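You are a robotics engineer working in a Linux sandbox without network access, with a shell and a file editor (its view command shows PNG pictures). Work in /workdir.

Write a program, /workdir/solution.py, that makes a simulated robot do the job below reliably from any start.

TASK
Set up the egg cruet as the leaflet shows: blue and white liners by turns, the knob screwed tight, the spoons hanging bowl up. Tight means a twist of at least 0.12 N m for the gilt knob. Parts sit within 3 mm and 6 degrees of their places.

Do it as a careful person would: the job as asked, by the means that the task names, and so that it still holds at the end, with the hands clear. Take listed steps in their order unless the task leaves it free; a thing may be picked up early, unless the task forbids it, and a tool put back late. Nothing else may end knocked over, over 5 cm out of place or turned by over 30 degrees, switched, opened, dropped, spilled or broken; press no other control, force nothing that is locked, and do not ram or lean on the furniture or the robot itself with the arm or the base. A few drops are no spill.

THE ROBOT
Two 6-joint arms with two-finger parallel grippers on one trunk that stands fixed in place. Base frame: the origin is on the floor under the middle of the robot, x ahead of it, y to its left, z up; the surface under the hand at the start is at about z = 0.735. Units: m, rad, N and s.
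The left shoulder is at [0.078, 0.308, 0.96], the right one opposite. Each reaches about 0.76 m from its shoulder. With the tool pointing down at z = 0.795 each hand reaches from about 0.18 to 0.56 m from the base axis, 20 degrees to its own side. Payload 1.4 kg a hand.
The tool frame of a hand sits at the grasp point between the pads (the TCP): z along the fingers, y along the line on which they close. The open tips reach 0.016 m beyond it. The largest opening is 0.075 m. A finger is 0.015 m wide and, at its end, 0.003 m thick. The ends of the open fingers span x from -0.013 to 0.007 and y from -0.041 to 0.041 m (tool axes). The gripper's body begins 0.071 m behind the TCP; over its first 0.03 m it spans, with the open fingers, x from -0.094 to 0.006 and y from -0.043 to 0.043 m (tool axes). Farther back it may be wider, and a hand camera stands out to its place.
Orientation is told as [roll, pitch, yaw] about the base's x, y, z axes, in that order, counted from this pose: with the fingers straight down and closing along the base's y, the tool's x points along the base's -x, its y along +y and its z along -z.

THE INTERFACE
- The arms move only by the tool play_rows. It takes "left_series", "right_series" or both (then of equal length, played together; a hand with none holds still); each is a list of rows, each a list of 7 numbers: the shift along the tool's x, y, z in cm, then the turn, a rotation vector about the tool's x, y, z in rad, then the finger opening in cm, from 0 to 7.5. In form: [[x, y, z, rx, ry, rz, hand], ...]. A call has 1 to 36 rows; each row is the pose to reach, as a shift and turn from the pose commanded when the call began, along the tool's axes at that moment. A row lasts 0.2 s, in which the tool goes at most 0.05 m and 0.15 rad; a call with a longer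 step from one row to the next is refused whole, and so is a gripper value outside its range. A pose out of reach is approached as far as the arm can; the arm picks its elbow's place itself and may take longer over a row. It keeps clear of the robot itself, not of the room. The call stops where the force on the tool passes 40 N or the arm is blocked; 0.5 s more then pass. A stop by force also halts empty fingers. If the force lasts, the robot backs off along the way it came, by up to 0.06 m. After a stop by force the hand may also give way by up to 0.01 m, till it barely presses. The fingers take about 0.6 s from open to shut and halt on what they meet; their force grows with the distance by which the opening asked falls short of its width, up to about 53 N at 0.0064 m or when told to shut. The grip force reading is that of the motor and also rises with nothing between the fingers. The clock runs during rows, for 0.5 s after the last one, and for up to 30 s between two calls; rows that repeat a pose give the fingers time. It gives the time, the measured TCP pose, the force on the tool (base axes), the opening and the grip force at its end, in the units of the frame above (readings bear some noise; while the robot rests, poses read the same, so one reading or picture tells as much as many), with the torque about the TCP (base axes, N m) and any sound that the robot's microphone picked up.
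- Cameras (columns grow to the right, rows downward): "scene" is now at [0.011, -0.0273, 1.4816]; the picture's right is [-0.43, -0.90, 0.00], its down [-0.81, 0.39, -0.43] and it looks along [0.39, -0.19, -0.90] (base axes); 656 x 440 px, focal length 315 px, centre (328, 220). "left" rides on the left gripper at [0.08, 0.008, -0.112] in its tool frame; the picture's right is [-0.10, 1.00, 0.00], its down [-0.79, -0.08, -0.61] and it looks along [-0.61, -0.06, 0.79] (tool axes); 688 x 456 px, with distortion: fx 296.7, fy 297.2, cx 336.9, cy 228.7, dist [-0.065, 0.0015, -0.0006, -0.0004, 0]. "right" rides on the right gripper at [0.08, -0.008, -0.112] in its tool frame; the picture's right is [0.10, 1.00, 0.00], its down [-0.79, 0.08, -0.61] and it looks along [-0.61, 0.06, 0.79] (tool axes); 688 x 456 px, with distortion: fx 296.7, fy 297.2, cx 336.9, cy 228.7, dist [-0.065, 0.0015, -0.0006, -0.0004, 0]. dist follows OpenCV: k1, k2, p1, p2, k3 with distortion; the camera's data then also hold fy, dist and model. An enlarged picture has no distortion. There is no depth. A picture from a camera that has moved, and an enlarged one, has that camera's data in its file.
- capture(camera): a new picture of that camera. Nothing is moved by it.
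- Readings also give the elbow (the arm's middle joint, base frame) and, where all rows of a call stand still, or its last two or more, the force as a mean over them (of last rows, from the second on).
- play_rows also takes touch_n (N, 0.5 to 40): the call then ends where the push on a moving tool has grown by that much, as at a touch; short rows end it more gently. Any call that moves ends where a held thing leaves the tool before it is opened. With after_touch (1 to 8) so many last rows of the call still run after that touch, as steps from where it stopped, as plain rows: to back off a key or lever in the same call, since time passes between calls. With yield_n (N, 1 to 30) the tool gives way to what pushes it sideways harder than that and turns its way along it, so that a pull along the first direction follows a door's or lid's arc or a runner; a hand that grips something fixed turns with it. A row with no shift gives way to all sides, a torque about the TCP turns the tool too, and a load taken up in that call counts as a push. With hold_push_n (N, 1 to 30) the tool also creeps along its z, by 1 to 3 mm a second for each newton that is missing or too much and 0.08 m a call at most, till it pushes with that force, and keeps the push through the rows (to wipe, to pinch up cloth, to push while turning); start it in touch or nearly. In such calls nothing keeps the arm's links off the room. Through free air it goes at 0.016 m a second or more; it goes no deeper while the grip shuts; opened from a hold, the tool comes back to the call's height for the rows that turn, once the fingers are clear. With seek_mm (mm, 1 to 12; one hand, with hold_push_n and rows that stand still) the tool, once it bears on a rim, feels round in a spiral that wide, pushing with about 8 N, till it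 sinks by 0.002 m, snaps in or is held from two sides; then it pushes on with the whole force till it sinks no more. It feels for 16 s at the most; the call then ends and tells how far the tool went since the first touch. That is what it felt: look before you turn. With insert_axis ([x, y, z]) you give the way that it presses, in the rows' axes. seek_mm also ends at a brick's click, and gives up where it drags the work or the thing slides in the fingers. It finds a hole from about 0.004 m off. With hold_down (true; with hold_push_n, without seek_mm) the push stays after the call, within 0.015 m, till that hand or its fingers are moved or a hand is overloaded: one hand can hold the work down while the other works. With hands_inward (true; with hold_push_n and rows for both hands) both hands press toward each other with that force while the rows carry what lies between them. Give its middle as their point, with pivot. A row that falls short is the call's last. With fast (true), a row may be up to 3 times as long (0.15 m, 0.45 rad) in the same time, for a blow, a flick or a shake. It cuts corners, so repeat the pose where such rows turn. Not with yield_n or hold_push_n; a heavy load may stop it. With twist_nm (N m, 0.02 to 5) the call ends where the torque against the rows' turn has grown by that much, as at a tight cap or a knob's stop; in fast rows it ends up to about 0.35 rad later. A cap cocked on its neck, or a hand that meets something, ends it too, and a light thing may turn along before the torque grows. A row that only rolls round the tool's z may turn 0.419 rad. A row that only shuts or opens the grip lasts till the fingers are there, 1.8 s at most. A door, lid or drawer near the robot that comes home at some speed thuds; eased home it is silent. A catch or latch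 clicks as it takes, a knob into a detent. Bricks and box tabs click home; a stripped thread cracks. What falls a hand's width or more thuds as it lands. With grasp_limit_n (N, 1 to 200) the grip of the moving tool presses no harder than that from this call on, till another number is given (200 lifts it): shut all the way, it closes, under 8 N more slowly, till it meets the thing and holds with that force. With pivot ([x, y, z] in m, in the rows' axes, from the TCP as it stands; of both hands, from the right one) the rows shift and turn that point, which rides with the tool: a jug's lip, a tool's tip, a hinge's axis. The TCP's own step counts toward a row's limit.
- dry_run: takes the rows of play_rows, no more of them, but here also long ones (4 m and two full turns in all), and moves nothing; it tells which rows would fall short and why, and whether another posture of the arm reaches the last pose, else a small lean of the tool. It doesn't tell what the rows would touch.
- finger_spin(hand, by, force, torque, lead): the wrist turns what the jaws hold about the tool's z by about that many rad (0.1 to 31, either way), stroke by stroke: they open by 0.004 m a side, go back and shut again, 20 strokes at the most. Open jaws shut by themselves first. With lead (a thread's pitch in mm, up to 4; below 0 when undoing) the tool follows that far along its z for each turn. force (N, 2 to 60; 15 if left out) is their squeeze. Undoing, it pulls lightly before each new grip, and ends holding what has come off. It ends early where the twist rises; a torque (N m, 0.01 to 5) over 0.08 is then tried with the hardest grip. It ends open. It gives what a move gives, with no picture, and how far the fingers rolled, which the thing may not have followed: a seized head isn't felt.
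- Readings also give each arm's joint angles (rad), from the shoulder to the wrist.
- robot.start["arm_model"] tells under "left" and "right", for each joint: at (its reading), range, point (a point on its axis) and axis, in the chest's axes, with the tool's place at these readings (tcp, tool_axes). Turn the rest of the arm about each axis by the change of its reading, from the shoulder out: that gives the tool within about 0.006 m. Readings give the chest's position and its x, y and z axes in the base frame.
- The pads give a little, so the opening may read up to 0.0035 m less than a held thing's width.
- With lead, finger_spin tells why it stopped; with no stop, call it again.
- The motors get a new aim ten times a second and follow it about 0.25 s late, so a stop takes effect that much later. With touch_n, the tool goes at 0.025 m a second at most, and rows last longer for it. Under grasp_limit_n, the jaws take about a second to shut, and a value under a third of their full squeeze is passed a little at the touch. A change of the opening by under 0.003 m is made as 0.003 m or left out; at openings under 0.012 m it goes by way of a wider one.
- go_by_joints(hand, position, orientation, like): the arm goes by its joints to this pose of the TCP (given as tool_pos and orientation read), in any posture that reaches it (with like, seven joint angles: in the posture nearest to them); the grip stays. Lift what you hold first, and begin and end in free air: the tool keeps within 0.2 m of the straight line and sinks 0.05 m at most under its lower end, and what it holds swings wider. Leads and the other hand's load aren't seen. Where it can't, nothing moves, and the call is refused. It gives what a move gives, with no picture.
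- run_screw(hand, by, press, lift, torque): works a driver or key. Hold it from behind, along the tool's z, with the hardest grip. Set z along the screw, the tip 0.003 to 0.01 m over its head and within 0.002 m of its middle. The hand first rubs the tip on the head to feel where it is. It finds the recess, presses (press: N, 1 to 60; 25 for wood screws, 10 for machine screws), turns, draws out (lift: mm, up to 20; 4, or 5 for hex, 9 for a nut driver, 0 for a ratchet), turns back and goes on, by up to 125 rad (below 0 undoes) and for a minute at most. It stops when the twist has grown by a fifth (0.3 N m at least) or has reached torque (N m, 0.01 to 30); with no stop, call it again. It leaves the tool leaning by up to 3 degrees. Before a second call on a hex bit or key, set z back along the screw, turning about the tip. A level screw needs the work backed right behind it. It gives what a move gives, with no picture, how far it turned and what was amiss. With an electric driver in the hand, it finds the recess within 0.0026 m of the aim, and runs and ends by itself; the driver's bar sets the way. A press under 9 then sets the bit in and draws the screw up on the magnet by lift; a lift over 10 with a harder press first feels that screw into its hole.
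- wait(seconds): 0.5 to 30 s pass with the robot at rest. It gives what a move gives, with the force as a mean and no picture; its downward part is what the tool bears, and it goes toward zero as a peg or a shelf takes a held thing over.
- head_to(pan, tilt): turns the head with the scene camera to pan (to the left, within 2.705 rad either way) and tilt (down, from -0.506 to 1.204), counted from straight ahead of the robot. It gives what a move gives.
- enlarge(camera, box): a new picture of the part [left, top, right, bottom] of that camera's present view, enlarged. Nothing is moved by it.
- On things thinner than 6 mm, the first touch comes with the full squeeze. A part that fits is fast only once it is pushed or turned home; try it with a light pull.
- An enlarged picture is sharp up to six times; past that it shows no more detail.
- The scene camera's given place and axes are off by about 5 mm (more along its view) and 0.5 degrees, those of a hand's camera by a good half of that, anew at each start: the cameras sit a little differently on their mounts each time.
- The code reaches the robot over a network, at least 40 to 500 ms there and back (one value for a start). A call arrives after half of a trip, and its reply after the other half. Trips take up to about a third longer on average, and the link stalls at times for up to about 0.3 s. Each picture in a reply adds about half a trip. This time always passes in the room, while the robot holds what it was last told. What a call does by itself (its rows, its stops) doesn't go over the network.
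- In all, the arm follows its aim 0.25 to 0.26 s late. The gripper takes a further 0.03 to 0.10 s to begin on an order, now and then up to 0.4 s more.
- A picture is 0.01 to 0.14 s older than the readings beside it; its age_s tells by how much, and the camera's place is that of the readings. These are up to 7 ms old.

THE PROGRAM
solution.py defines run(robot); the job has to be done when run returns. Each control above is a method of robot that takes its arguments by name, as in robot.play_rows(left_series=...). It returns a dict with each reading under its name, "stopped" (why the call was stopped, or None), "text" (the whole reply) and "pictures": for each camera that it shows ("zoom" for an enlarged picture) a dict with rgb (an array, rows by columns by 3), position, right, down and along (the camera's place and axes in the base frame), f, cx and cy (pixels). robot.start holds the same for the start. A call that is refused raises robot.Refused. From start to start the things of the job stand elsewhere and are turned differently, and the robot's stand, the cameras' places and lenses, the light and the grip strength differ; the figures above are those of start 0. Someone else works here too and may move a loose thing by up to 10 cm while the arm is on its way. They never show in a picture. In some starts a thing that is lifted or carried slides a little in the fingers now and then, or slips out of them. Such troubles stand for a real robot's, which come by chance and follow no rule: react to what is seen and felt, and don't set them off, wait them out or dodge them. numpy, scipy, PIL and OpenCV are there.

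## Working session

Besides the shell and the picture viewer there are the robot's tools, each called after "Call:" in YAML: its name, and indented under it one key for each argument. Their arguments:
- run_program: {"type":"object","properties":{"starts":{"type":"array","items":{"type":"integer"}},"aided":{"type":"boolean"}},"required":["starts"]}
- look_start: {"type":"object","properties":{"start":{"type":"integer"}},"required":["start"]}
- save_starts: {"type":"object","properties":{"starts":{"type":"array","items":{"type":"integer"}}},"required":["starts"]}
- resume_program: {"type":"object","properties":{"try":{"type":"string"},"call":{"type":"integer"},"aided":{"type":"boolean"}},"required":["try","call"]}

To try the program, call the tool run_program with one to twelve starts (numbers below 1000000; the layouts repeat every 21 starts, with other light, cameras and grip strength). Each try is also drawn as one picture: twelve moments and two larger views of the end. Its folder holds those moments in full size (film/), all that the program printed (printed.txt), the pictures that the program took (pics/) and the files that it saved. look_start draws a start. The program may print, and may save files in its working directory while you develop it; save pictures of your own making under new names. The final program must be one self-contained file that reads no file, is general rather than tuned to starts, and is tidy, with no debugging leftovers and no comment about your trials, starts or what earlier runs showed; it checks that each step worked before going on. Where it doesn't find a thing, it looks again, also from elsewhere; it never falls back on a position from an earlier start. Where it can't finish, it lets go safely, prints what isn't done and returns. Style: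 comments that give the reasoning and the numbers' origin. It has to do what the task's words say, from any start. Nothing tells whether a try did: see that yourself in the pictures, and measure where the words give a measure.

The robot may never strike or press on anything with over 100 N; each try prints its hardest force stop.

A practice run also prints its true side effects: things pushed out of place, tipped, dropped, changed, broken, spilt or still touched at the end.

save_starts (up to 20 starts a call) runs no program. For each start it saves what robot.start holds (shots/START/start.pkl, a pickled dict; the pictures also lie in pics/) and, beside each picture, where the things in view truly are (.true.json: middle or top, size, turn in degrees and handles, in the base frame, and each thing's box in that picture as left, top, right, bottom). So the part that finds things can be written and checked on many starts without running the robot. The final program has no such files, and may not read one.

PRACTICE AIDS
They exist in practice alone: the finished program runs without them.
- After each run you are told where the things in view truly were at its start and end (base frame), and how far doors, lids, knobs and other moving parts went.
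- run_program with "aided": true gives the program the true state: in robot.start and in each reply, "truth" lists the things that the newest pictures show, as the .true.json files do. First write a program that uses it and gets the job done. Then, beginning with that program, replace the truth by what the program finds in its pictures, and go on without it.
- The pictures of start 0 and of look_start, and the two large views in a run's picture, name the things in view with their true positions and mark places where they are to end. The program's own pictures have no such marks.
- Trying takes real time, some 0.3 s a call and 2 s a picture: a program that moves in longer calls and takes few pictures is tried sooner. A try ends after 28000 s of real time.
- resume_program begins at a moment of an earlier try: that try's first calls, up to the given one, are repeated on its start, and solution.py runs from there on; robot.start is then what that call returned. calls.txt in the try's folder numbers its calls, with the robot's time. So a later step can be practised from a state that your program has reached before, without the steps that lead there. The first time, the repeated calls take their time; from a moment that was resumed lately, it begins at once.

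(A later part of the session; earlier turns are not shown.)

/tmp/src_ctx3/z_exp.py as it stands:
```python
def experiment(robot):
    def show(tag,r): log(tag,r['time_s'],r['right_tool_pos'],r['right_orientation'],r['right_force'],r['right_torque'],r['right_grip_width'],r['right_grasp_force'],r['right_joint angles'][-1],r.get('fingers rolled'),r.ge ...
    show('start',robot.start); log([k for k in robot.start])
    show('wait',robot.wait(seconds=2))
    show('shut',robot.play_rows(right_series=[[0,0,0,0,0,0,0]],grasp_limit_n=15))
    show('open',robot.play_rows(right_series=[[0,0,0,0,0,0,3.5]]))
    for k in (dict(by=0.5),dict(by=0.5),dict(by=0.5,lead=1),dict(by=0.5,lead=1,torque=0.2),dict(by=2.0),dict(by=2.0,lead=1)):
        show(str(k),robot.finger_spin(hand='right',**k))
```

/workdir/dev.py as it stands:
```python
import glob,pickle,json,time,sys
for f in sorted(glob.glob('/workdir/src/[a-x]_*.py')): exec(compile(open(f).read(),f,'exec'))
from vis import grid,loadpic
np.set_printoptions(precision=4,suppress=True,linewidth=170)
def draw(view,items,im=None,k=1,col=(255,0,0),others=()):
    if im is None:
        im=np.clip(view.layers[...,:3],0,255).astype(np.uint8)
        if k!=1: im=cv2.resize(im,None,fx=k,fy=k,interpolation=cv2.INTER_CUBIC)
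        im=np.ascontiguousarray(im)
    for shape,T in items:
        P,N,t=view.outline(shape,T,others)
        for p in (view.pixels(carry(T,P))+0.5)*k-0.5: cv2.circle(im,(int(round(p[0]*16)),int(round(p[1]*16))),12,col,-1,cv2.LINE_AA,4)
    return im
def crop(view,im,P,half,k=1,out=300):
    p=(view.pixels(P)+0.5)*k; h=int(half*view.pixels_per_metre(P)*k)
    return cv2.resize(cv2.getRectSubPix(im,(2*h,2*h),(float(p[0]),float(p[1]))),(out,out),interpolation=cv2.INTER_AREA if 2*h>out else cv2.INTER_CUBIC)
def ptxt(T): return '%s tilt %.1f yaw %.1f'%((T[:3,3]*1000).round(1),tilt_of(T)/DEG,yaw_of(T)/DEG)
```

```bash
cd /workdir && cat src/e_arm.py src/f_plan.py
```

```text
# ---------------------------------------------------------------- keeping clear

class Terrain:
    """The heights of all things over a grid. Each counts as solid down to the table, so that
    whatever is clear of it at one height is clear all the way up."""

    CELL, LAYERS = 2 * MM, 14
    CORNER, SIZE = np.array([-0.2, -0.9]), (650, 900)

    def __init__(self, things, floor):
        self.floor = floor
        heights = np.zeros(self.SIZE, np.float32)
        for thing in things:
            points = carry(thing.pose, thing.shape.cloud)
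            np.maximum.at(heights.ravel(), self.cells(points), np.float32(points[:, 2]))
        layers = []
        for k in range(self.LAYERS):  # crosses and squares by turns widen it evenly all round
            form = cv2.MORPH_CROSS if k % 2 else cv2.MORPH_RECT
            heights = cv2.dilate(heights, cv2.getStructuringElement(form, (3, 3))) + self.CELL
            layers.append(heights.ravel())
        self.layers = np.stack(layers, 1)

    def cells(self, points):
        index = ((points[..., :2] - self.CORNER) / self.CELL).astype(int)
        return np.ravel_multi_index((index[..., 0], index[..., 1]), self.SIZE, mode="clip")

    def depth(self, points):
        """How far the points have to rise to be clear of all things."""
        return max(0.0, float(np.max(self.layers[self.cells(points), 0] - points[:, 2])))

    def room(self, poses, cloud):
        """For each pose of the cloud, its least distance from the things (up to 28 mm) and from the
        floor. What lies at or beyond the TCP is meant to come near the floor."""
        points = cloud @ poses[:, :3, :3].transpose(0, 2, 1) + poses[:, None, :3, 3]
        free = (points[..., 2:] > self.layers[self.cells(points)]).all(1).sum(1) * self.CELL
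        above = points[..., 2] - self.floor + np.where(cloud[:, 2] > -0.012, 0.012, 0)
        return np.minimum(free, above.min(1))


@cache
def hand_cloud(millimetres):
    """Points on the hand, closer together on the fingers, which pass nearest to things."""
    coarse, fine = (hand_shape(millimetres).surface(spacing) for spacing in (0.016, 0.006))
    return np.vstack([coarse, fine[fine[:, 2] > -0.035]])


def crowding(room):
    """The cost of passing this near to a thing: the hand's place is sure to a few mm only."""
    return np.exp(-room / (5 * MM))


# ---------------------------------------------------------------- one arm with its hand and camera

class Arm:
    """Moves one hand in the world's frame. The joints' readings are off by constant angles, and the
    camera sits a little askew; both are worked out from sightings of known points."""

    # Expected errors: six joints, the arm's footing (shift and tilt), the camera (shift and turn).
    ERRORS = np.r_[[0.04] * 6, [8 * MM] * 3, [0.005] * 3, [3 * MM] * 3, [0.005] * 3]
    TRAIL = np.array([2.8, 5.5, 2.0, 2.4, 3.3, 3.0]) * 1e-3  # rad: how far friction leaves each joint behind

    def __init__(self, robot, side):
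        self.robot, self.side, start = robot, side, robot.start
        self.model = self.chain = Chain(start, side)
        self.lens, self.way = start["pictures"][side], 1 if side == "left" else -1
        self.load, self.load_width = None, 0.0  # the thing in the fingers, posed in the tool frame
        self.read(start)
        self.aim, self.lead, self.opening = self.q, 0.0, min(self.width, 0.075)
        self.told_mount = self.mount = inv(self.model.forward(self.q)[0]) @ camera_of(self.lens)
        self.came_at = 0.0  # the time at the end of its last travel
        self.errors, self.sightings, self.seen_tcp = np.zeros(len(self.ERRORS)), [], None

    def read(self, reply):
        axes = Rotation.from_euler("xyz", reply[self.side + "_orientation"]).as_matrix()
        self.q = self.model.postures(pose(reply[self.side + "_tool_pos"], axes @ FINGERS_DOWN))[0][0]
        self.width, self.reply = reply[self.side + "_grip_width"], reply

    @property
    def tool(self):
        return self.chain.forward(self.q)[0]

    @property
    def aimed(self):
        return self.chain.forward(self.aim)[0]

    @property
    def solids(self):
        """What of the hand can hide things from its camera: the fingers."""
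        return hand_shape(round(self.width / MM)).at(self.tool)[len(PALM):]

    # ------------------------------------------------------------ seeing and calibrating

    def look(self, points, margin=0.01):
        """An enlargement of the hand camera's picture round the points."""
        seen = carry(inv(self.tool @ self.mount), points)
        slopes, spare = seen[:, :2] / seen[:, 2:], margin / seen[:, 2:]
        slopes = np.clip(np.vstack([slopes - spare, slopes + spare]), -1.2, 1.2)
        slopes *= 1 + self.lens["dist"][0] * np.sum(slopes ** 2, 1, keepdims=True)
        picture = enlargement(self.robot, self.side, self.lens, slopes)
        self.q = self.model.postures(camera_of(picture) @ inv(self.told_mount))[0][0]
        return View(picture, self.tool @ self.mount)

    def with_errors(self, errors):
        centre = pose(self.model.points[0])
        footing = centre @ nudged(np.eye(4), errors[6:12]) @ inv(centre)
        return Chain(self.robot.start, self.side, errors[:6], footing), nudged(self.told_mount, errors[12:])

    def calibrate(self, seen=(), true=(), spread=1.0 * MM):
        """Learns that the points which the camera now places at `seen` really lie at `true`."""
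        for a, b in zip(seen, true):
            self.sightings.append((self.q, carry(inv(self.tool @ self.mount), a), b, spread))
        q, seen, true, spread = map(np.array, zip(*self.sightings))

        def misses(scaled):
            chain, mount = self.with_errors(scaled * self.ERRORS)
            cameras = chain.forward(q) @ mount
            miss = (cameras[:, :3, :3] @ seen[..., None])[..., 0] + cameras[:, :3, 3] - true
            tcp = [] if self.seen_tcp is None else carry(mount, self.seen_tcp) / (0.1 * MM)
            return np.r_[(miss / spread[:, None]).ravel(), tcp, scaled]

        self.errors = self.ERRORS * least_squares(misses, self.errors / self.ERRORS, loss="soft_l1",
                                                  f_scale=2, max_nfev=30).x
        self.chain, self.mount = self.with_errors(self.errors)

    # ------------------------------------------------------------ moving

    def rows(self, postures):
        """The postures as the robot takes them: counted from the pose last commanded."""
        poses = inv(self.model.forward(self.aim + self.lead)[0]) @ self.model.forward(postures)
        return np.c_[100 * poses[:, :3, 3], rotvec(poses[:, :3, :3]), np.full(len(poses), 100 * self.opening)].tolist()

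    def play(self, postures, step, **options):
        """Plays a path of postures in rows of at most `step` (m), gently at both ends. Each joint is
        led by as much as it trails through friction. Gives the reason of a stop."""
        postures = np.vstack([self.aim, postures])
        path = self.model.forward(postures)
        moves = np.array([difference(b, a) for a, b in zip(path, path[1:])])
        lengths = np.r_[0, np.cumsum(np.maximum(np.linalg.norm(moves[:, :3], axis=1) / step,
                                                np.linalg.norm(moves[:, 3:], axis=1) / 0.11) + 1e-9)]
        count = int(np.ceil(lengths[-1]))
        marks = np.r_[0.35, np.arange(1, count), count - 0.35, count] * lengths[-1] / count
        rows = np.transpose([np.interp(marks, lengths, joint) for joint in postures.T])
        for part in np.array_split(rows, -(-len(rows) // 36)):
            aim, lead, led = self.aim, self.lead, []
            for q in part:
                kept = np.exp(-np.abs(q - aim) / 0.003)
                aim, lead = q, kept * lead + (1 - kept) * self.TRAIL * np.sign(q - aim)
                led.append(aim + lead)
            self.read(self.robot.play_rows(**{self.side + "_series": self.rows(led)}, **options))
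            short = "out of reach" in self.reply["text"]  # as after a stop, the robot then aims at where it is
            self.aim, self.lead = (self.q, 0.0) if self.reply["stopped"] or short else (aim, lead)
            if self.load and self.width < 0.4 * self.load_width:
                name, self.load = self.load.shape.name, None
                raise Trouble(f"the {name} has slipped out of the fingers")
            if short:
                raise Trouble(f"the {self.side} arm has not got as far as it should")
            if self.reply["stopped"]:
                break
        return self.reply["stopped"]

    def line(self, start, goal):
        """Postures along the straight way from one pose to another, as far as they are in reach."""
        change = difference(goal, start)
        count = int(max(np.linalg.norm(change[:3]) / 0.01, np.linalg.norm(change[3:]) / 0.08)) + 1
        return self.chain.inverse([nudged(start, change * (k + 1) / count) for k in range(count)])[0]

    def glide(self, goal, step=0.012, **options):
        return self.play(self.line(self.aimed, goal), step, **options)

    def sink(self, goal, step=0.008, **options):
        """A short move that makes up for the miss that the hand has now, as from a load's weight."""
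        return self.glide(nudged(goal, difference(self.aimed, self.tool)), step, **options)

    def jaws(self, opening, **options):
        self.opening = float(np.clip(opening, 0, 0.075))
        row = [0.0] * 6 + [self.opening * 100]
        self.read(self.robot.play_rows(**{self.side + "_series": [row]}, **options))

    def lower(self, goal):
        """Sinks to the goal or till something bears; gives the height that is left. The arm is soft
        (1 N per mm or less), so missing by a cm presses gently. Its friction may feel like a touch,
        so one stop does not count."""
        if self.sink(goal, 0.004, touch_n=18):
            self.sink(goal, 0.004, touch_n=18)
        return self.tool[2, 3] - goal[2, 3]

    def rise(self, height, step=0.008):
        """Goes straight up, and makes up for it if a load drags the hand down. A load that hardly comes
        along is held fast, as the knob is by its thread; it is let go before the stand gets dragged."""
        start, goal = self.tool, shifted(self.tool, height * UP)
        self.glide(goal, step)
        if self.load and (self.tool - start)[2, 3] < 0.3 * height:
            name, self.load = self.load.shape.name, None
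            self.glide(start, step)
            raise Trouble(f"the {name} is held fast")
        if self.tool[2, 3] < goal[2, 3] - 5 * MM:
            self.sink(goal, step)

    def swing(self, axis, grip, angles, **options):
        """Turns the hand, which has the pose `grip` in the frame `axis`, about that frame's z."""
        offset = difference(self.aimed, self.tool)
        path = [nudged(T, offset) for T in axis @ spun(angles) @ grip]
        return self.play(self.chain.inverse(path)[0], 0.01, **options)

    def route(self, goal, terrain):
        """Postures that go up, across by the joints, and down to the goal, as high as the things in
        between call for."""
        cloud = hand_cloud(round(max(self.width, self.opening) / MM))
        if self.load:
            cloud = np.vstack([cloud, carry(self.load.pose, self.load.shape.cloud[::15])])

        def column(T, rise):  # near the end of reach it bends, and may then come near to things
            postures = self.line(T, shifted(T, rise * UP))
            poses = self.chain.forward(postures)
            bent = flat(poses[:, :3, 3] - T[:3, 3]) > 3 * MM
            return rise, postures, terrain.room(poses, cloud)[bent].min(initial=1)

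        ups, downs = ([column(T, rise) for rise in (0.0, 0.025, 0.055, 0.09, 0.13, 0.18)]
                      for T in (self.aimed, goal))
        lowest, path = np.inf, None
        for (rise, up, up_room), (fall, down, down_room) in product(ups, downs[1:]):
            cost = 3 * (rise + fall)
            if cost < lowest:
                across = np.linspace(up[-1], down[-1], 30)
                rooms = terrain.room(self.chain.forward(across), cloud)
                least = min(rooms.min(), up_room, down_room)
                cost += 5 * crowding(rooms).mean() + 5 * crowding(least)
                if cost < lowest and least > 0:
                    lowest, path = cost, np.vstack([up, across, down[::-1], self.chain.inverse(goal)[0]])
        if path is None:
            raise Trouble(f"the {self.side} hand has no clear way")
        return path

    def travel(self, goal, terrain):
        stop = self.play(self.route(goal, terrain), 0.03)
        self.came_at = self.reply["time_s"]
        if stop:
            raise Trouble(f"the {self.side} hand was stopped on its way ({stop})")


def enlargement(robot, camera, lens, slopes):
    """The camera's picture enlarged round the given directions, but not past its sharpness."""
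    size = np.array(lens["rgb"].shape[1::-1])
    pixels = np.clip(slopes * lens["f"] + [lens["cx"], lens["cy"]], 0, size)
    half = size / 2 * np.clip(np.max(np.ptp(pixels, axis=0) / size), 1 / 6, 1)
    middle = np.clip((pixels.min(0) + pixels.max(0)) / 2, half, size - half)
    corners = [int(round(v)) for v in (*(middle - half), *(middle + half))]
    return robot.enlarge(camera=camera, box=corners)["pictures"]["zoom"]


# ---------------------------------------------------------------- choosing hand and grip

PAD = np.array([-1, 0, 10]) * MM  # the middle of the pads' last 12 mm, in the tool frame
TIP_CORNERS = np.array([[-5, 0, 16], [7, 0, 16]]) * MM
WRIST = np.array([-44, 0, -220]) * MM
KNOB_WIDTH = 27 * MM  # across its head
JAW_PLAY = 14 * MM  # the jaws come down this much wider than the thing
HOVER = 35 * MM  # from this high over a grip the camera sees the whole thing, and no finger is near it

# A grip closes across the thing's axis. It is pitched against that axis and turned about it.
PITCHES = np.arange(-180, 180, 5) * DEG
TURNS = spun(np.arange(24) * 15 * DEG)

# What each of the TURNS costs, with one row for each way in which the thing can sit in the jaws.
ROUND = np.zeros((1, 24))
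SIXFOLD = np.where(np.arange(24) % 4 == np.arange(4)[:, None], 0, np.inf)
# A spoon's bowl is held by its edges (rows 0 and 2) or, more firmly, by its faces. Those turn into
# line with the pads from 30 degrees off. The leaflet shows all hollows facing outward.
OFF_LINE = np.abs(wrap(np.arange(24) - 6 * np.arange(4)[:, None], 24))
SPOON_TAKING = np.where(OFF_LINE <= [[0], [2], [0], [2]],
                        0.03 * OFF_LINE ** 2 + [[0.3], [0], [0.3], [0]], np.inf)
SPOON_SETTING = np.where(OFF_LINE == 0, 0, 0.7 + 0.03 * OFF_LINE)

# widths: between the pads, for each row; height: of PAD on the axis; lowest: the tips stay above it;
# squeeze: in N
Handling = namedtuple("Handling", "widths height lowest squeeze taking setting")
LINER_HANDLING = Handling([41.2 * MM], 30 * MM, 23 * MM, 20, ROUND, ROUND)
HANDLING = {
    CUP: Handling([45.2 * MM], 36 * MM, 0.0, 25, ROUND, ROUND),
    BLUE_LINER: LINER_HANDLING,
    WHITE_LINER: LINER_HANDLING,
    RING: Handling([28 * MM] * 4, 13 * MM, 8 * MM, 40, SIXFOLD, SIXFOLD),
    KNOB: Handling([41.2 * MM], 27 * MM, 0.0, 45, ROUND, ROUND),
    SPOON: Handling([22 * MM, 4.5 * MM] * 2, 95 * MM, 0.0, 25, SPOON_TAKING, SPOON_SETTING),
}

# The pitches (degrees) between which the camera sees a part's foot meet its seat: below them the
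# fingers hide it, above them the view is too flat, or the tip of a spoon is out of the picture.
SEEN_FROM = {SPOON: (-17, 52), KNOB: (-7, 72)}

# Where a part is or is to go: its pose, how far it rises to come clear, and the seat if it is one.
Place = namedtuple("Place", "pose entry seat")
# grip: the tool's pose in the thing's frame; end_cost: the part of the cost that falls on the place
Plan = namedtuple("Plan", "cost end_cost arm thing grip place")


def grip_at(shape, pitch):
    """The tool's pose on an upright thing, closing along its y and pitched about that line."""
    handling, R = HANDLING[shape], leaning(0, pitch)
    below = -((TIP_CORNERS - PAD) @ R[2]).min()
    return pose(max(handling.height, handling.lowest + below) * UP - R @ PAD, R)


@cache
def all_grips(shape):
    """By pitch and turn. After the pitches come two grips on the ends, for a thing that lies
    crosswise so far out that the fingers have to point at it."""
    grips = [grip_at(shape, pitch) for pitch in PITCHES]
    for way in (1, -1) if shape is not SPOON else ():
        R = leaning(0, np.pi / 2) @ turn(way * np.pi / 2 * UP)
        grips.append(pose(shape.cloud[:, 2].max() / 2 * UP - R @ PAD, R))
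    return TURNS[None] @ np.array(grips)[:, None]


def pose_costs(arm, width, tools, entry, terrain, margin=3 * MM):
    """How good each tool pose is to come down to from above `entry`: inf if it can't be done. Far
    from things and from the end of reach is good, and so are level jaws and a straight wrist."""
    costs = np.full(tools.shape[:-2], np.inf)
    fine = (np.abs(tools[..., 2, 1]) < 0.3) & (tools[..., 2, 2] < -0.35)
    if fine.any():
        raised = tools[fine]
        raised[:, 2, 3] += max(entry + 0.015, HOVER)
        (q, low), (_, high) = arm.chain.inverse(tools[fine]), arm.chain.inverse(raised)
        reserve = np.minimum(low, high)
        costs[fine] = (np.exp(-np.maximum(reserve, 0) / (8 * MM)) + 3 * raised[:, 2, 1] ** 2
                       + 0.6 * (1 + raised[:, 2, 2]) + 0.02 * q[:, 5] ** 2
                       + 0.05 * (q[:, 4] - np.pi / 2) ** 2 + np.where(reserve > margin, 0, np.inf))
    fine = np.isfinite(costs)
    if fine.any():
        room = terrain.room(tools[fine], hand_cloud(round((width + JAW_PLAY) / MM)))
        costs[fine] += np.where(room > max(margin, 0), 3 * crowding(room), np.inf)
    return costs


def grip_costs(arms, shape, place, terrain):
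    """The cost of each grip on a thing at this place, by arm, pitch, row and turn."""
    tools, widths = place.pose @ all_grips(shape), HANDLING[shape].widths
    costs = {width: [pose_costs(arm, width, tools, place.entry, terrain) for arm in arms]
             for width in set(widths)}
    costs = np.stack([costs[width] for width in widths], 2)
    if place.seat:
        grips = all_grips(shape)[:, 0]
        pitches = np.arctan2(grips[:, 0, 2], -grips[:, 2, 2])
        low, high = np.multiply(SEEN_FROM.get(shape, (-42, 67)), DEG)
        extreme = np.abs(2 * pitches - low - high) / (high - low)
        costs += np.where(extreme < 1, 0.7 * extreme ** 4, np.inf)[:, None, None]
    return costs


def move_costs(shape, starts, ends):
    """For each pair of places, given by their grip costs, the cost of the best grip for both."""
    starts, ends = ((np.array(costs) + extra).min(-1).reshape(len(costs), -1) for costs, extra
                    in ((starts, HANDLING[shape].taking), (ends, HANDLING[shape].setting)))
    return (starts[:, None] + ends).min(2)


def best_plan(arms, thing, start, end, place):
    handling = HANDLING[thing.shape]
    end = (end + handling.setting).min(-1)
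    costs = start + handling.taking + end[..., None]
    arm, pitch, row, turn_ = np.unravel_index(np.argmin(costs), costs.shape)
    return Plan(costs.min(), end[arm, pitch, row], arms[arm], thing,
                all_grips(thing.shape)[pitch, turn_], place)


class Planner:
    """Finds the next move. Each move takes one part and sets it down, in one grip."""

    DETOUR = 2.0  # what a second move costs: as much as passing 2 mm from a thing

    def __init__(self, scene, arms):
        self.scene, self.arms, self.random = scene, arms, np.random.default_rng(0)

    def terrain(self, *without):
        return Terrain([thing for thing in self.scene.things if thing not in without],
                       self.scene.middle[2])

    def terrain_for(self, arm):
        """All things, and the other hand."""
        hands = [Thing(hand_shape(60), other.tool) for other in self.arms if other is not arm]
        return Terrain(self.scene.things + hands, self.scene.middle[2])

    def terrain_at(self, T):
        """All but a part at T and what it is in or on, which the fingers are meant to come close to."""
        return self.terrain(*[thing for thing in self.scene.things
                              if flat(thing.pose[:3, 3] - T[:3, 3]) < 0.012])

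    def place_of(self, thing):
        return Place(thing.pose, self.terrain(thing).depth(carry(thing.pose, thing.shape.cloud)), None)

    def places(self, seats):
        return [Place(self.scene.pose_on(seat), seat.entry, seat) for seat in seats]

    def spare_places(self, shape, tilt=np.pi / 2):
        """Ways to put the part down on the mat. The knob is too top-heavy to be stood up there."""
        upright = [] if shape in (KNOB, SPOON) else [resting(shape, 0, 0)]
        lying = [] if shape is RING else [resting(shape, tilt, k * np.pi / 4) for k in range(8)]
        return [Place(shifted(T, spot), 0.0, None)
                for spot in self.scene.free_spots(5) for T in upright + lying]

    def costs_at(self, shape, place):
        return grip_costs(self.arms, shape, place, self.terrain_at(place.pose))

    def next_move(self, seats, whim):
        """Pairs the loose parts with the seats and picks a pair. `whim` is how much
        chance may weigh in, so that a move that has failed is not tried the same way for ever."""
        shapes, plans, stuck = dict.fromkeys(seat.shape for seat in seats), [], []
        loose = self.scene.loose(*shapes)  # one that has fallen onto the stand is in the way: it goes first
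        loose = [thing for thing in loose if flat(thing.middle - self.scene.middle) < 0.11] or loose
        for shape in shapes:
            things = [thing for thing in loose if thing.shape is shape]
            if not things:
                continue
            goals = self.places([seat for seat in seats if seat.shape is shape])
            starts = [self.costs_at(shape, self.place_of(thing)) for thing in things]
            for start in starts:
                start += whim * sum(self.random.random(size) for size in np.diag(start.shape).clip(1))
            ends = [self.costs_at(shape, goal) for goal in goals]
            costs = move_costs(shape, starts, ends)
            ways = [[flat(thing.middle - goal.pose[:3, 3]) ** 2 for goal in goals] for thing in things]
            for i, j in zip(*linear_sum_assignment(np.minimum(costs, 20) + ways)):
                plans.append(best_plan(self.arms, things[i], starts[i], ends[j], goals[j]))
                stuck.append((things[i], starts[i], ends))
        if not plans:
            raise NotFound(f"no {seats[0].shape.name} is to be seen")
        easy = [plan for plan in plans if plan.cost < 2 * self.DETOUR + 2 * whim]
        if easy:  # as the work goes on, parts get easier to take and seats harder to get at
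            return min(easy, key=lambda plan: plan.cost - 2 * plan.end_cost)
        best = min(plans + [self.detour(*case) for case in stuck], key=lambda plan: plan.cost)
        if not np.isfinite(best.cost):
            raise Trouble(f"no hand can bring the {best.thing.shape.name} to its place")
        return best

    def detour(self, thing, start, ends):
        """The first move of the best way by up to three stops on the mat, where the part can be
        taken anew: from another side or by the other hand."""
        shape, places, terrain = thing.shape, self.spare_places(thing.shape), self.terrain(thing)
        stops = [grip_costs(self.arms, shape, place, terrain) for place in places]
        between, rest = move_costs(shape, stops, stops), move_costs(shape, stops, ends).min(1)
        for _ in range(2):
            rest = np.minimum(rest, (between + rest).min(1) + self.DETOUR)
        costs = move_costs(shape, [start], stops)[0] + rest + self.DETOUR
        k = np.argmin(costs)
        return best_plan(self.arms, thing, start, stops[k], places[k])._replace(cost=costs[k])

    def stroke(self, knob):
        """The arm, the grip to begin with and the angle for turning the knob as far as may be in one
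        go. A pitch of 10 degrees or so keeps the arm nearly still, and the camera off the cups."""
        costs = self.costs_at(KNOB, Place(knob.pose, 0.0, knob.seat))[:, :len(PITCHES), 0]
        costs += ((PITCHES - 12 * DEG) / (20 * DEG))[:, None] ** 2
        for count in range(11, 2, -1):
            sums = sum(np.roll(costs, k, -1) for k in range(count))  # over so many turns, clockwise
            if np.isfinite(sums).any():
                arm, pitch, first = np.unravel_index(np.argmin(sums), sums.shape)
                return self.arms[arm], all_grips(KNOB)[pitch, first], (count - 1) * 15 * DEG
        raise Trouble("no hand can turn the knob")
```

```bash
cd /workdir && cat src/z_dev.py src/z_exp.py emu.py; ls runs/029_start11 runs/029_start11/pics | tail -40; tail -30 runs/029_start11/calls.txt
```

```text
# ================================================================ development only
import pickle, time, traceback
np.set_printoptions(precision=4, suppress=True, linewidth=170)
_LOG = open('log.txt', 'w'); _REC = []; _STATE = dict(depth=0, n=0, t0=time.time(), job=None)
def log(*a): print('[%3d %5.0f]' % (_STATE['n'], time.time() - _STATE['t0']), *a, file=_LOG, flush=True)
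def ptxt(T): return '%s t%.1f y%.0f' % ((T[:3, 3] * 1000).round(1), tilt_of(T) / DEG, yaw_of(T) / DEG)
def dtxt(A, B): d = difference(A, B); return '%s %s' % ((d[:3] * 1000).round(1), (d[3:] / DEG).round(1))
def _registry():
    out = {}
    for name in ('STAND', 'CUP', 'BLUE_LINER', 'RING', 'KNOB', 'KNOB_HEAD', 'SPOON', 'RACK', 'LEAFLET', 'DECK'):
        for i, (s, _) in enumerate(globals()[name].pieces): out.setdefault(id(s), (name, i))
    for i, (s, _) in enumerate(hand_shape(0).pieces): out[id(s)] = ('hand', i)
    return out
_REG = _registry()
_view_init = View.__init__
def _vi(self, picture, camera): _view_init(self, picture, camera); self.picture = picture
View.__init__ = _vi
_locate_from = locate_from
def locate_from(sights, shape, guesses, window, spread, tries=3):
  m = _locate_from(sights, shape, guesses, window, spread, tries)
  for view, others in sights:
    if view.size[0] < 700 and 'along' in view.picture:
        hand = view.camera[2, 3] < 1.3
        if not hasattr(view, 'jpg'): view.jpg = cv2.imencode('.jpg', view.picture['rgb'], [1, 97, cv2.IMWRITE_JPEG_SAMPLING_FACTOR, cv2.IMWRITE_JPEG_SAMPLING_FACTOR_444])[1]
        _REC.append(dict(n=_STATE['n'], jpg=view.jpg, lens={k: view.picture[k] for k in ('f', 'cx', 'cy')}, camera=view.camera.copy(), name=shape.name, hand=hand,
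                         pieces=[(_REG.get(id(s)), T) for s, T in shape.pieces], guesses=np.array(guesses), window=window, spread=spread, tries=tries,
                         others=[(_REG.get(id(s)), T) for s, T in others], pose=m.pose, score=m.score, tag=_STATE.get('tag')))
        if hand: log('  #%d %s %.2f' % (len(_REC) - 1, shape.name, m.score), dtxt(m.pose, guesses[len(guesses) // 2]))
  return m
def _wrap(cls, name, after=None, before=None):
    f = getattr(cls, name)
    def g(self, *a, **k):
        if before: before(self, *a, **k)
        r = f(self, *a, **k)
        if after: after(self, r, *a, **k)
        return r
    setattr(cls, name, g)
def _moved(tag):
    return lambda s, r, goal, *a, **k: log(' ', tag, s.side[0], 'err', dtxt(s.tool, goal), 'F', s.reply[s.side + '_force'], 'w %.1f' % (s.width * 1000), s.reply['stopped'] or '')
_wrap(Arm, 'sink', _moved('sink')); _wrap(Arm, 'rise', lambda s, r, h, *a: _moved('rise')(s, r, s.aimed)); _wrap(Arm, 'travel', _moved('travel'))
_LAG = []
_wrap(Arm, 'play', lambda s, r, *a, **k: _LAG.append((_STATE['n'], s.side, s.aim, s.lead, s.q, r, s.reply[s.side + '_force'], s.load is not None)))
_wrap(Arm, 'jaws', lambda s, r, *a, **k: log('  jaws', 'w %.1f' % (s.width * 1000), 'f', s.reply[s.side + '_grasp_force'], 'F', s.reply[s.side + '_force']))
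_wrap(Job, 'calibrate', lambda s, r, arm: log('CAL', arm.side, (arm.errors[:6] / DEG).round(1), (arm.errors[6:9] * 1000).round(1), (arm.errors[12:15] * 1000).round(1)))
def _plan(s, p, *a, **k):
    _STATE['tag'] = 'take'
    log('TAKE', p.thing.shape.name, p.arm.side, 'cost %.2f' % p.cost, ptxt(p.thing.pose), 'turn %.0f' % (yaw_of(p.grip @ pose(rotation=FINGERS_DOWN)) / DEG),
        'pitch %.0f' % (np.arccos(np.clip(-p.grip[2, 2], -1, 1)) / DEG), '->', ptxt(p.place.pose), 'seat' if p.place.seat else 'RELAY')
_wrap(Job, 'take', before=_plan)
_wrap(Job, 'seat', None, lambda s, *a: _STATE.update(tag='seat'))
_wrap(Job, 'put_down', None, lambda s, *a: log('NOTE put down'))
_wrap(Arm, 'lower', lambda s, r, *a, **k: log('LEFT %.1f' % (r * 1000)))
def _load_before(s, arm, *a): _STATE['held'] = arm.tool @ arm.load.pose
_wrap(Job, 'sight_load', lambda s, r, arm, *a: log('  HELD', dtxt(arm.tool @ arm.load.pose, _STATE['held']), 'firm %.2f' % _STATE['firm']), _load_before)
def _lined(s, tool, arm, helper, place, goal, aside): log('  LINED', dtxt(arm.tool @ arm.load.pose, tool @ arm.load.pose), 'target', dtxt(tool @ arm.load.pose, goal))
_wrap(Job, 'line_up', _lined)
_wrap(Job, 'insert', lambda s, r, *a: r or log('NOTE missed'))
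def _entered(s, r, seat, T):
    ref = s.pose_on(seat) @ pose(mouth(seat.shape)); log('ENTER' if _STATE['tag'] != 'screw' else '  knob', seat.shape.name, 'ok' if r else 'OFF', dtxt(inv(ref) @ T @ pose(mouth(seat.shape)), np.eye(4)), 'firm %.2f' % _STATE['firm'], 'play %.1f' % (s.play / DEG))
_wrap(Scene, 'enter', _entered)
_wrap(Scene, 'turn_ring', lambda s, r, T: log('  play %.1f' % (s.play / DEG)))
_wrap(Arm, 'swing', lambda s, r, axis, grip, angles, **k: log('  swing %.0f' % (yaw_of(inv(axis) @ s.tool @ inv(grip)) / DEG), 'F', s.reply[s.side + '_force'], 'T', s.reply[s.side + '_torque'], (r or '')[:18]))
_wrap(Planner, 'stroke', lambda s, r, *a: (_STATE.update(tag='screw'), log('STROKE', r[0].side, 'pitch %.0f sweep %.0f' % (np.arccos(-r[1][2, 2]) / DEG, r[2] / DEG))))
_wrap(Job, 'grip_knob', lambda s, r, arm, knob, grip: log('  knob z %.1f' % (1000 * (knob.pose[2, 3] - s.scene.stand.pose[2, 3]))))
_wrap(Job, 'tighten', lambda s, r: log('NOTE tight z %.1f' % (1000 * (s.scene.seated(KNOB)[0].pose[2, 3] - s.scene.stand.pose[2, 3]))))
_across = fit_across
def fit_across(first, second, shape, T, spread):
    m = _across(first, second, shape, T, spread); v = second[0]
    _REC.append(dict(n=_STATE['n'], jpg=cv2.imencode('.jpg', v.picture['rgb'], [1, 97, cv2.IMWRITE_JPEG_SAMPLING_FACTOR, cv2.IMWRITE_JPEG_SAMPLING_FACTOR_444])[1], lens={k: v.picture[k] for k in ('f', 'cx', 'cy')}, camera=v.camera.copy(), name=shape.name, hand=True,
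                     pieces=[(_REG.get(id(s)), P) for s, P in shape.pieces], guesses=np.array([T]), others=[(_REG.get(id(s)), P) for s, P in second[1]], pose=m.pose, score=m.score, tag='across', spread=spread))
    log('  #%d ACROSS %.2f' % (len(_REC) - 1, m.score), dtxt(m.pose, T)); return m
_wrap(Job, 'inspect', lambda s, r, knob: log('NOTE inspected', knob.shape.name, ptxt(knob.pose)), lambda s, knob: log('TAKE inspect left cost 0 x turn 0 pitch 0'))
_wrap(Job, 'look_round', lambda s, r: log('NOTE looked round, missing', {k.name: v for k, v in s.scene.missing().items()}, 'loose', '; '.join(t.shape.name + ptxt(t.pose) for t in s.scene.loose(*KIT) if t not in _STATE['known'])), lambda s: log('TAKE look left cost 0 x turn 0 pitch 0'))
def _tiles(s, r):
    for x, y in product((-0.14, 0.02, 0.2), (-0.36, -0.12, 0.12, 0.36)): s.enlarged(s.middle + np.array(box((x - 0.07, x + 0.07), (y - 0.1, y + 0.1), (0,))))
    log('LAST')
_wrap(Scene, 'find_fixtures', _tiles)
_wrap(Job, 'sight_ring', lambda s, r, arm, drift, others: log('  ringyaw', arm.side, '%.1f' % (wrap(yaw_of(inv(drift @ s.scene.stand.pose) @ r), 60 * DEG) / DEG)))
_wrap(Job, 'call_helper', lambda s, r, arm, depth: log('  HELPER', r and 'across %.2f far %.2f' % (abs(unit((r.tool @ r.mount - arm.tool @ arm.load.pose)[:3, 3]) @ arm.tool[:3, 1]), np.linalg.norm((r.tool @ r.mount - arm.tool @ arm.load.pose)[:3, 3]))) or r or log('NOTE no helper'))
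_fit = fit
def fit(sights, shape, T, reach, expected, spread):
    m = _fit(sights, shape, T, reach, expected, spread)
    if reach == 2 * MM: _STATE['firm'] = m.score
    if reach == 1.2 * MM:
        _STATE['firm'] = max(m.score, _STATE['firm'] if _STATE.get('fT') is expected else 0); _STATE['fT'] = expected
    return m
_print = print
def print(*a, **k):
    _print(*a, **k)
    if 'file' not in k: log('NOTE', *a)
def _surveyed(s, r):
    log('  stand', ptxt(s.stand.pose)); old = _STATE.get('known', []); _STATE['known'] = list(s.things)
    log('SURVEY missing', {k.name: v for k, v in s.missing().items()}, 'new', '; '.join(t.shape.name + ptxt(t.pose) for t in s.loose(*KIT) if t not in old and (old or t.shape is KNOB or tilt_of(t.pose) > 0.1)))
_wrap(Scene, 'survey', _surveyed)
class _Robot:
    def __init__(s, r): s.r = r; s.start = r.start; s.Refused = r.Refused
    def __getattr__(s, name):
        def f(**k):
            r = getattr(s.r, name)(**k); _STATE['n'] += name != 'dry_run'; _STATE['reply'] = r
            if name == 'wait': log('NOTE wait', r['left_torque'][2], r['right_torque'][2])
            if r.get('truth'): _STATE['truth'] = r['truth']
            extra = [l for l in r['text'].split('\n') if any(w in l.lower() for w in ('sound', 'heard', 'short', 'slip', 'left the', 'touch', 'stop', 'sank', 'felt'))]
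            if extra: log('   TEXT', name, extra)
            return r
        return f
_run = run
def run(robot):
    try: (globals().get('experiment') or _run)(_Robot(robot))
    except Exception: log(traceback.format_exc()); print(traceback.format_exc()[-300:])
    finally: log('END'); pickle.dump(_REC, open('rec.pkl', 'wb')); pickle.dump(_LAG, open('lag.pkl', 'wb'))
def experiment(robot):
    job = Job(robot)
    job.prepare()
    arm = job.arms[1]
    for side in (1.2, 1.57, 1.94):
        out = []
        for roll in (-1.2, -0.8, -0.4, 0, 0.4, 0.8, 1.2):
            qs = np.array([[-0.3, 0.7, 0.9, p, side, roll] for p in np.r_[1.0, np.arange(1.28, 1.535, 0.02)]])
            t = robot.dry_run(right_series=arm.rows(np.vstack([np.linspace(arm.aim, qs[0], 8), qs[1:]])))['text']
            out.append('%s:%s' % (roll, t[:150].replace('\n', ' ')))
        log('PROBE', side, '\n'.join(out))
    job.fill(STEPS[2])
    def seat(self, arm, places):
        place, goal = self.best_goal(arm, places)
        above = shifted(goal, (place.entry + 0.018) * UP)
        arm.travel(above @ inv(arm.load.pose), self.planner.terrain())
        helper = self.call_helper(arm, place.entry + 0.02)
        try:
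          for k in range(14):
            a, sway = -1.8, 1.3 * ((k + 1) % 2)
            u = unit((goal - arm.tool @ arm.mount)[:3, 3] * [1, 1, 0]); B = np.array([u, np.cross(UP, u), UP])
            tool = self.line_up(arm, helper, place, goal, a * MM); true = shifted(tool, -a * MM * u)
            at = lambda: '%s' % (B @ (arm.tool @ arm.load.pose - true @ arm.load.pose)[:3, 3] * 1000).round(1)
            txt = 'X %d aside %s sway %s lined %s' % (k, a, sway, at())
            free = difference(arm.aimed, arm.tool)
            for z in (1.5, -1.5):
                g = nudged(shifted(tool, z * MM * UP), free - difference(arm.aimed, arm.tool))
                arm.wriggle(g, sway * MM) if sway else arm.lower(g)
                txt += ' > %s F%.0f' % (at(), arm.reply[arm.side + '_force'][2])
                if (arm.tool - tool)[2, 3] < 3.3 * MM: break
            log(txt)
            arm.rise((above - arm.tool @ arm.load.pose)[2, 3])
        except Trouble as t: log('X end', t); arm.jaws(0.05)
        raise SystemExit
    Job.seat = seat
    try: job.screw_on(STEPS[3])
    except SystemExit: pass
"""Head camera emulated from a run's pictures (all from one head pose); checks the first survey against the truth."""
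from dev import *
import re
def runpics(run,a=0,b=999):
    out=[]
    for f in sorted(glob.glob('/workdir/runs/%s/pics/*.json'%run)):
        n,kind=f.split('/')[-1][:-5].split('_',1)
        if a<=int(n)<=b and kind in('zoom','scene'):
            d=json.load(open(f)); d['rgb']=cv2.imread(f[:-4]+'png')[...,::-1].copy(); d['n']=int(n); d['kind']=kind; out.append(d)
    return out
class Emu:
    def __init__(s,run,last=60,first=0):
        P=runpics(run,1,min(last,60)); s.lens=[p for p in P if p['kind']=='scene'][-1]
        if first: P=runpics(run,first,last)
        s.tiles=sorted([p for p in P if p['kind']=='zoom' and np.allclose(p['position'],s.lens['position'],atol=2e-3) and np.allclose(p['along'],s.lens['along'],atol=5e-3)],key=lambda p:p['f']); s.count=0
    def head_to(s,**k): pass
    def capture(s,**k): return dict(pictures=dict(scene=s.lens))
    def enlarge(s,camera,box):
        s.count+=1; l,t,r,b=box; L=s.lens; k=656/(r-l); out=dict(L,f=L['f']*k,cx=(L['cx']-l)*k,cy=(L['cy']-t)*k); im=None
        for p in [L]+s.tiles:
            q=out['f']/p['f']; src=p['rgb'] if q>0.8 else cv2.GaussianBlur(p['rgb'],(0,0),0.4/q)
            M=np.array([[q,0,out['cx']-0.5-q*(p['cx']-0.5)],[0,q,out['cy']-0.5-q*(p['cy']-0.5)]])
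            w=cv2.warpAffine(src,M,(656,440),flags=cv2.INTER_CUBIC,borderMode=cv2.BORDER_REPLICATE); m=cv2.warpAffine(np.ones(src.shape[:2],np.float32),M,(656,440))>0.99
            im=w if im is None else np.where(m[...,None],w,im)
        return dict(pictures=dict(zoom=dict(out,rgb=im)))
NAMES={'silver egg cup':CUP,'blue china liner':BLUE_LINER,'white china liner':WHITE_LINER,'spoon ring':RING}
def truth(S):
    S=int(S)%21; tr=[]
    try: tr=list(pickle.load(open(f'/workdir/runs/008_start{S}/log.pkl','rb'))[0]['truth'])
    except Exception: pass
    for f in glob.glob(f'/workdir/shots/{S}/pics/*.true.json'):
        tr+=[t for t in json.load(open(f))['things'] if not any(np.allclose(t['centre'],u['centre'],atol=0.005) for u in tr)]
    return [(NAMES[t['name']],np.array(t['centre'])) for t in tr if t['name'] in NAMES]
def fixtures(run):
    import os
    e=Emu(run,int(open('/workdir/runs/%s/last'%run).read()) if os.path.exists('/workdir/runs/%s/last'%run) else 34); sc=Scene(e); f='/tmp/fx_%s.pkl'%run
    if os.path.exists(f):
        sc.correction,st,rk,lf=pickle.load(open(f,'rb')); sc.lens=e.lens; sc.stand,sc.rack=Thing(STAND,st),Thing(RACK,rk); sc.middle=st[:3,3]+MAT*UP
        sc.things+=[sc.stand,sc.rack]+[Thing(LEAFLET,T) for T in lf]+[Thing(SPOON,rk@p,sc.rack) for p in SLOT_PLACES]
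    else:
        sc.find_fixtures(); pickle.dump((sc.correction,sc.stand.pose,sc.rack.pose,[t.pose for t in sc.things if t.shape is LEAFLET]),open(f,'wb'))
    return sc
def check(run):
    t0=time.time()
    try: sc=fixtures(run)
    except Trouble as t: return '%s %s'%(run,t)
    sc.survey(); off=pickle.load(open("/tmp/off.pkl","rb")).get(run,[0,0]); tr=[(sh,c+np.r_[off,0]) for sh,c in truth(run.split("start")[1])]; txt=""
    for sh,c in tr:
        if not any(t.shape is sh and flat(t.middle-c)<0.015 for t in sc.things): txt+=' MISS %s %s;'%(sh.name,c)
    for t in sc.loose(*NAMES.values()):
        if not any(t.shape is sh and flat(t.middle-c)<0.015 for sh,c in tr): txt+=' FALSE %s %s;'%(t.shape.name,ptxt(t.pose))
    return '%s %.0fs %d pics knob %s%s'%(run,time.time()-t0,sc.robot.count,[(t.middle*1000).round() for t in sc.loose(KNOB)],txt)
if __name__=='__main__':
    from multiprocessing import Pool
    cv2.setNumThreads(1)
    runs=[d.split('/')[-1] for a in sys.argv[1:] for d in sorted(glob.glob('/workdir/runs/%s*'%a))]
    for l in Pool(2).imap(check,runs): print(l,flush=True)
320_zoom.json
320_zoom.png
321_zoom.json
321_zoom.png
322_zoom.json
322_zoom.png
323_zoom.json
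323_zoom.png
325_zoom.json
325_zoom.png
333_zoom.json
333_zoom.png
334_zoom.json
334_zoom.png
335_zoom.json
335_zoom.png
336_zoom.json
336_zoom.png
338_zoom.json
338_zoom.png
344_zoom.json
344_zoom.png
345_zoom.json
345_zoom.png
346_zoom.json
346_zoom.png
347_zoom.json
347_zoom.png
349_zoom.json
349_zoom.png
354_zoom.json
354_zoom.png
355_zoom.json
355_zoom.png
356_zoom.json
356_zoom.png
357_zoom.json
357_zoom.png
360_zoom.json
360_zoom.png
300 598.1 s play_rows
301 605.0 s play_rows
302 605.5 s enlarge
303 606.1 s enlarge
304 606.6 s enlarge
305 607.2 s enlarge
306 617.8 s play_rows
307 618.1 s enlarge
308 619.9 s play_rows
309 621.0 s play_rows
310 623.3 s play_rows
311 630.0 s play_rows
312 630.4 s enlarge
313 631.0 s enlarge
314 631.5 s enlarge
315 632.1 s enlarge
316 640.5 s play_rows
317 641.1 s enlarge
318 642.8 s play_rows
319 643.9 s play_rows
320 645.2 s play_rows
321 646.3 s play_rows
322 647.6 s play_rows
323 648.8 s play_rows
324 649.9 s play_rows
325 651.0 s play_rows
326 652.8 s play_rows
327 653.9 s play_rows
328 656.2 s play_rows
329 663.2 s play_rows
```

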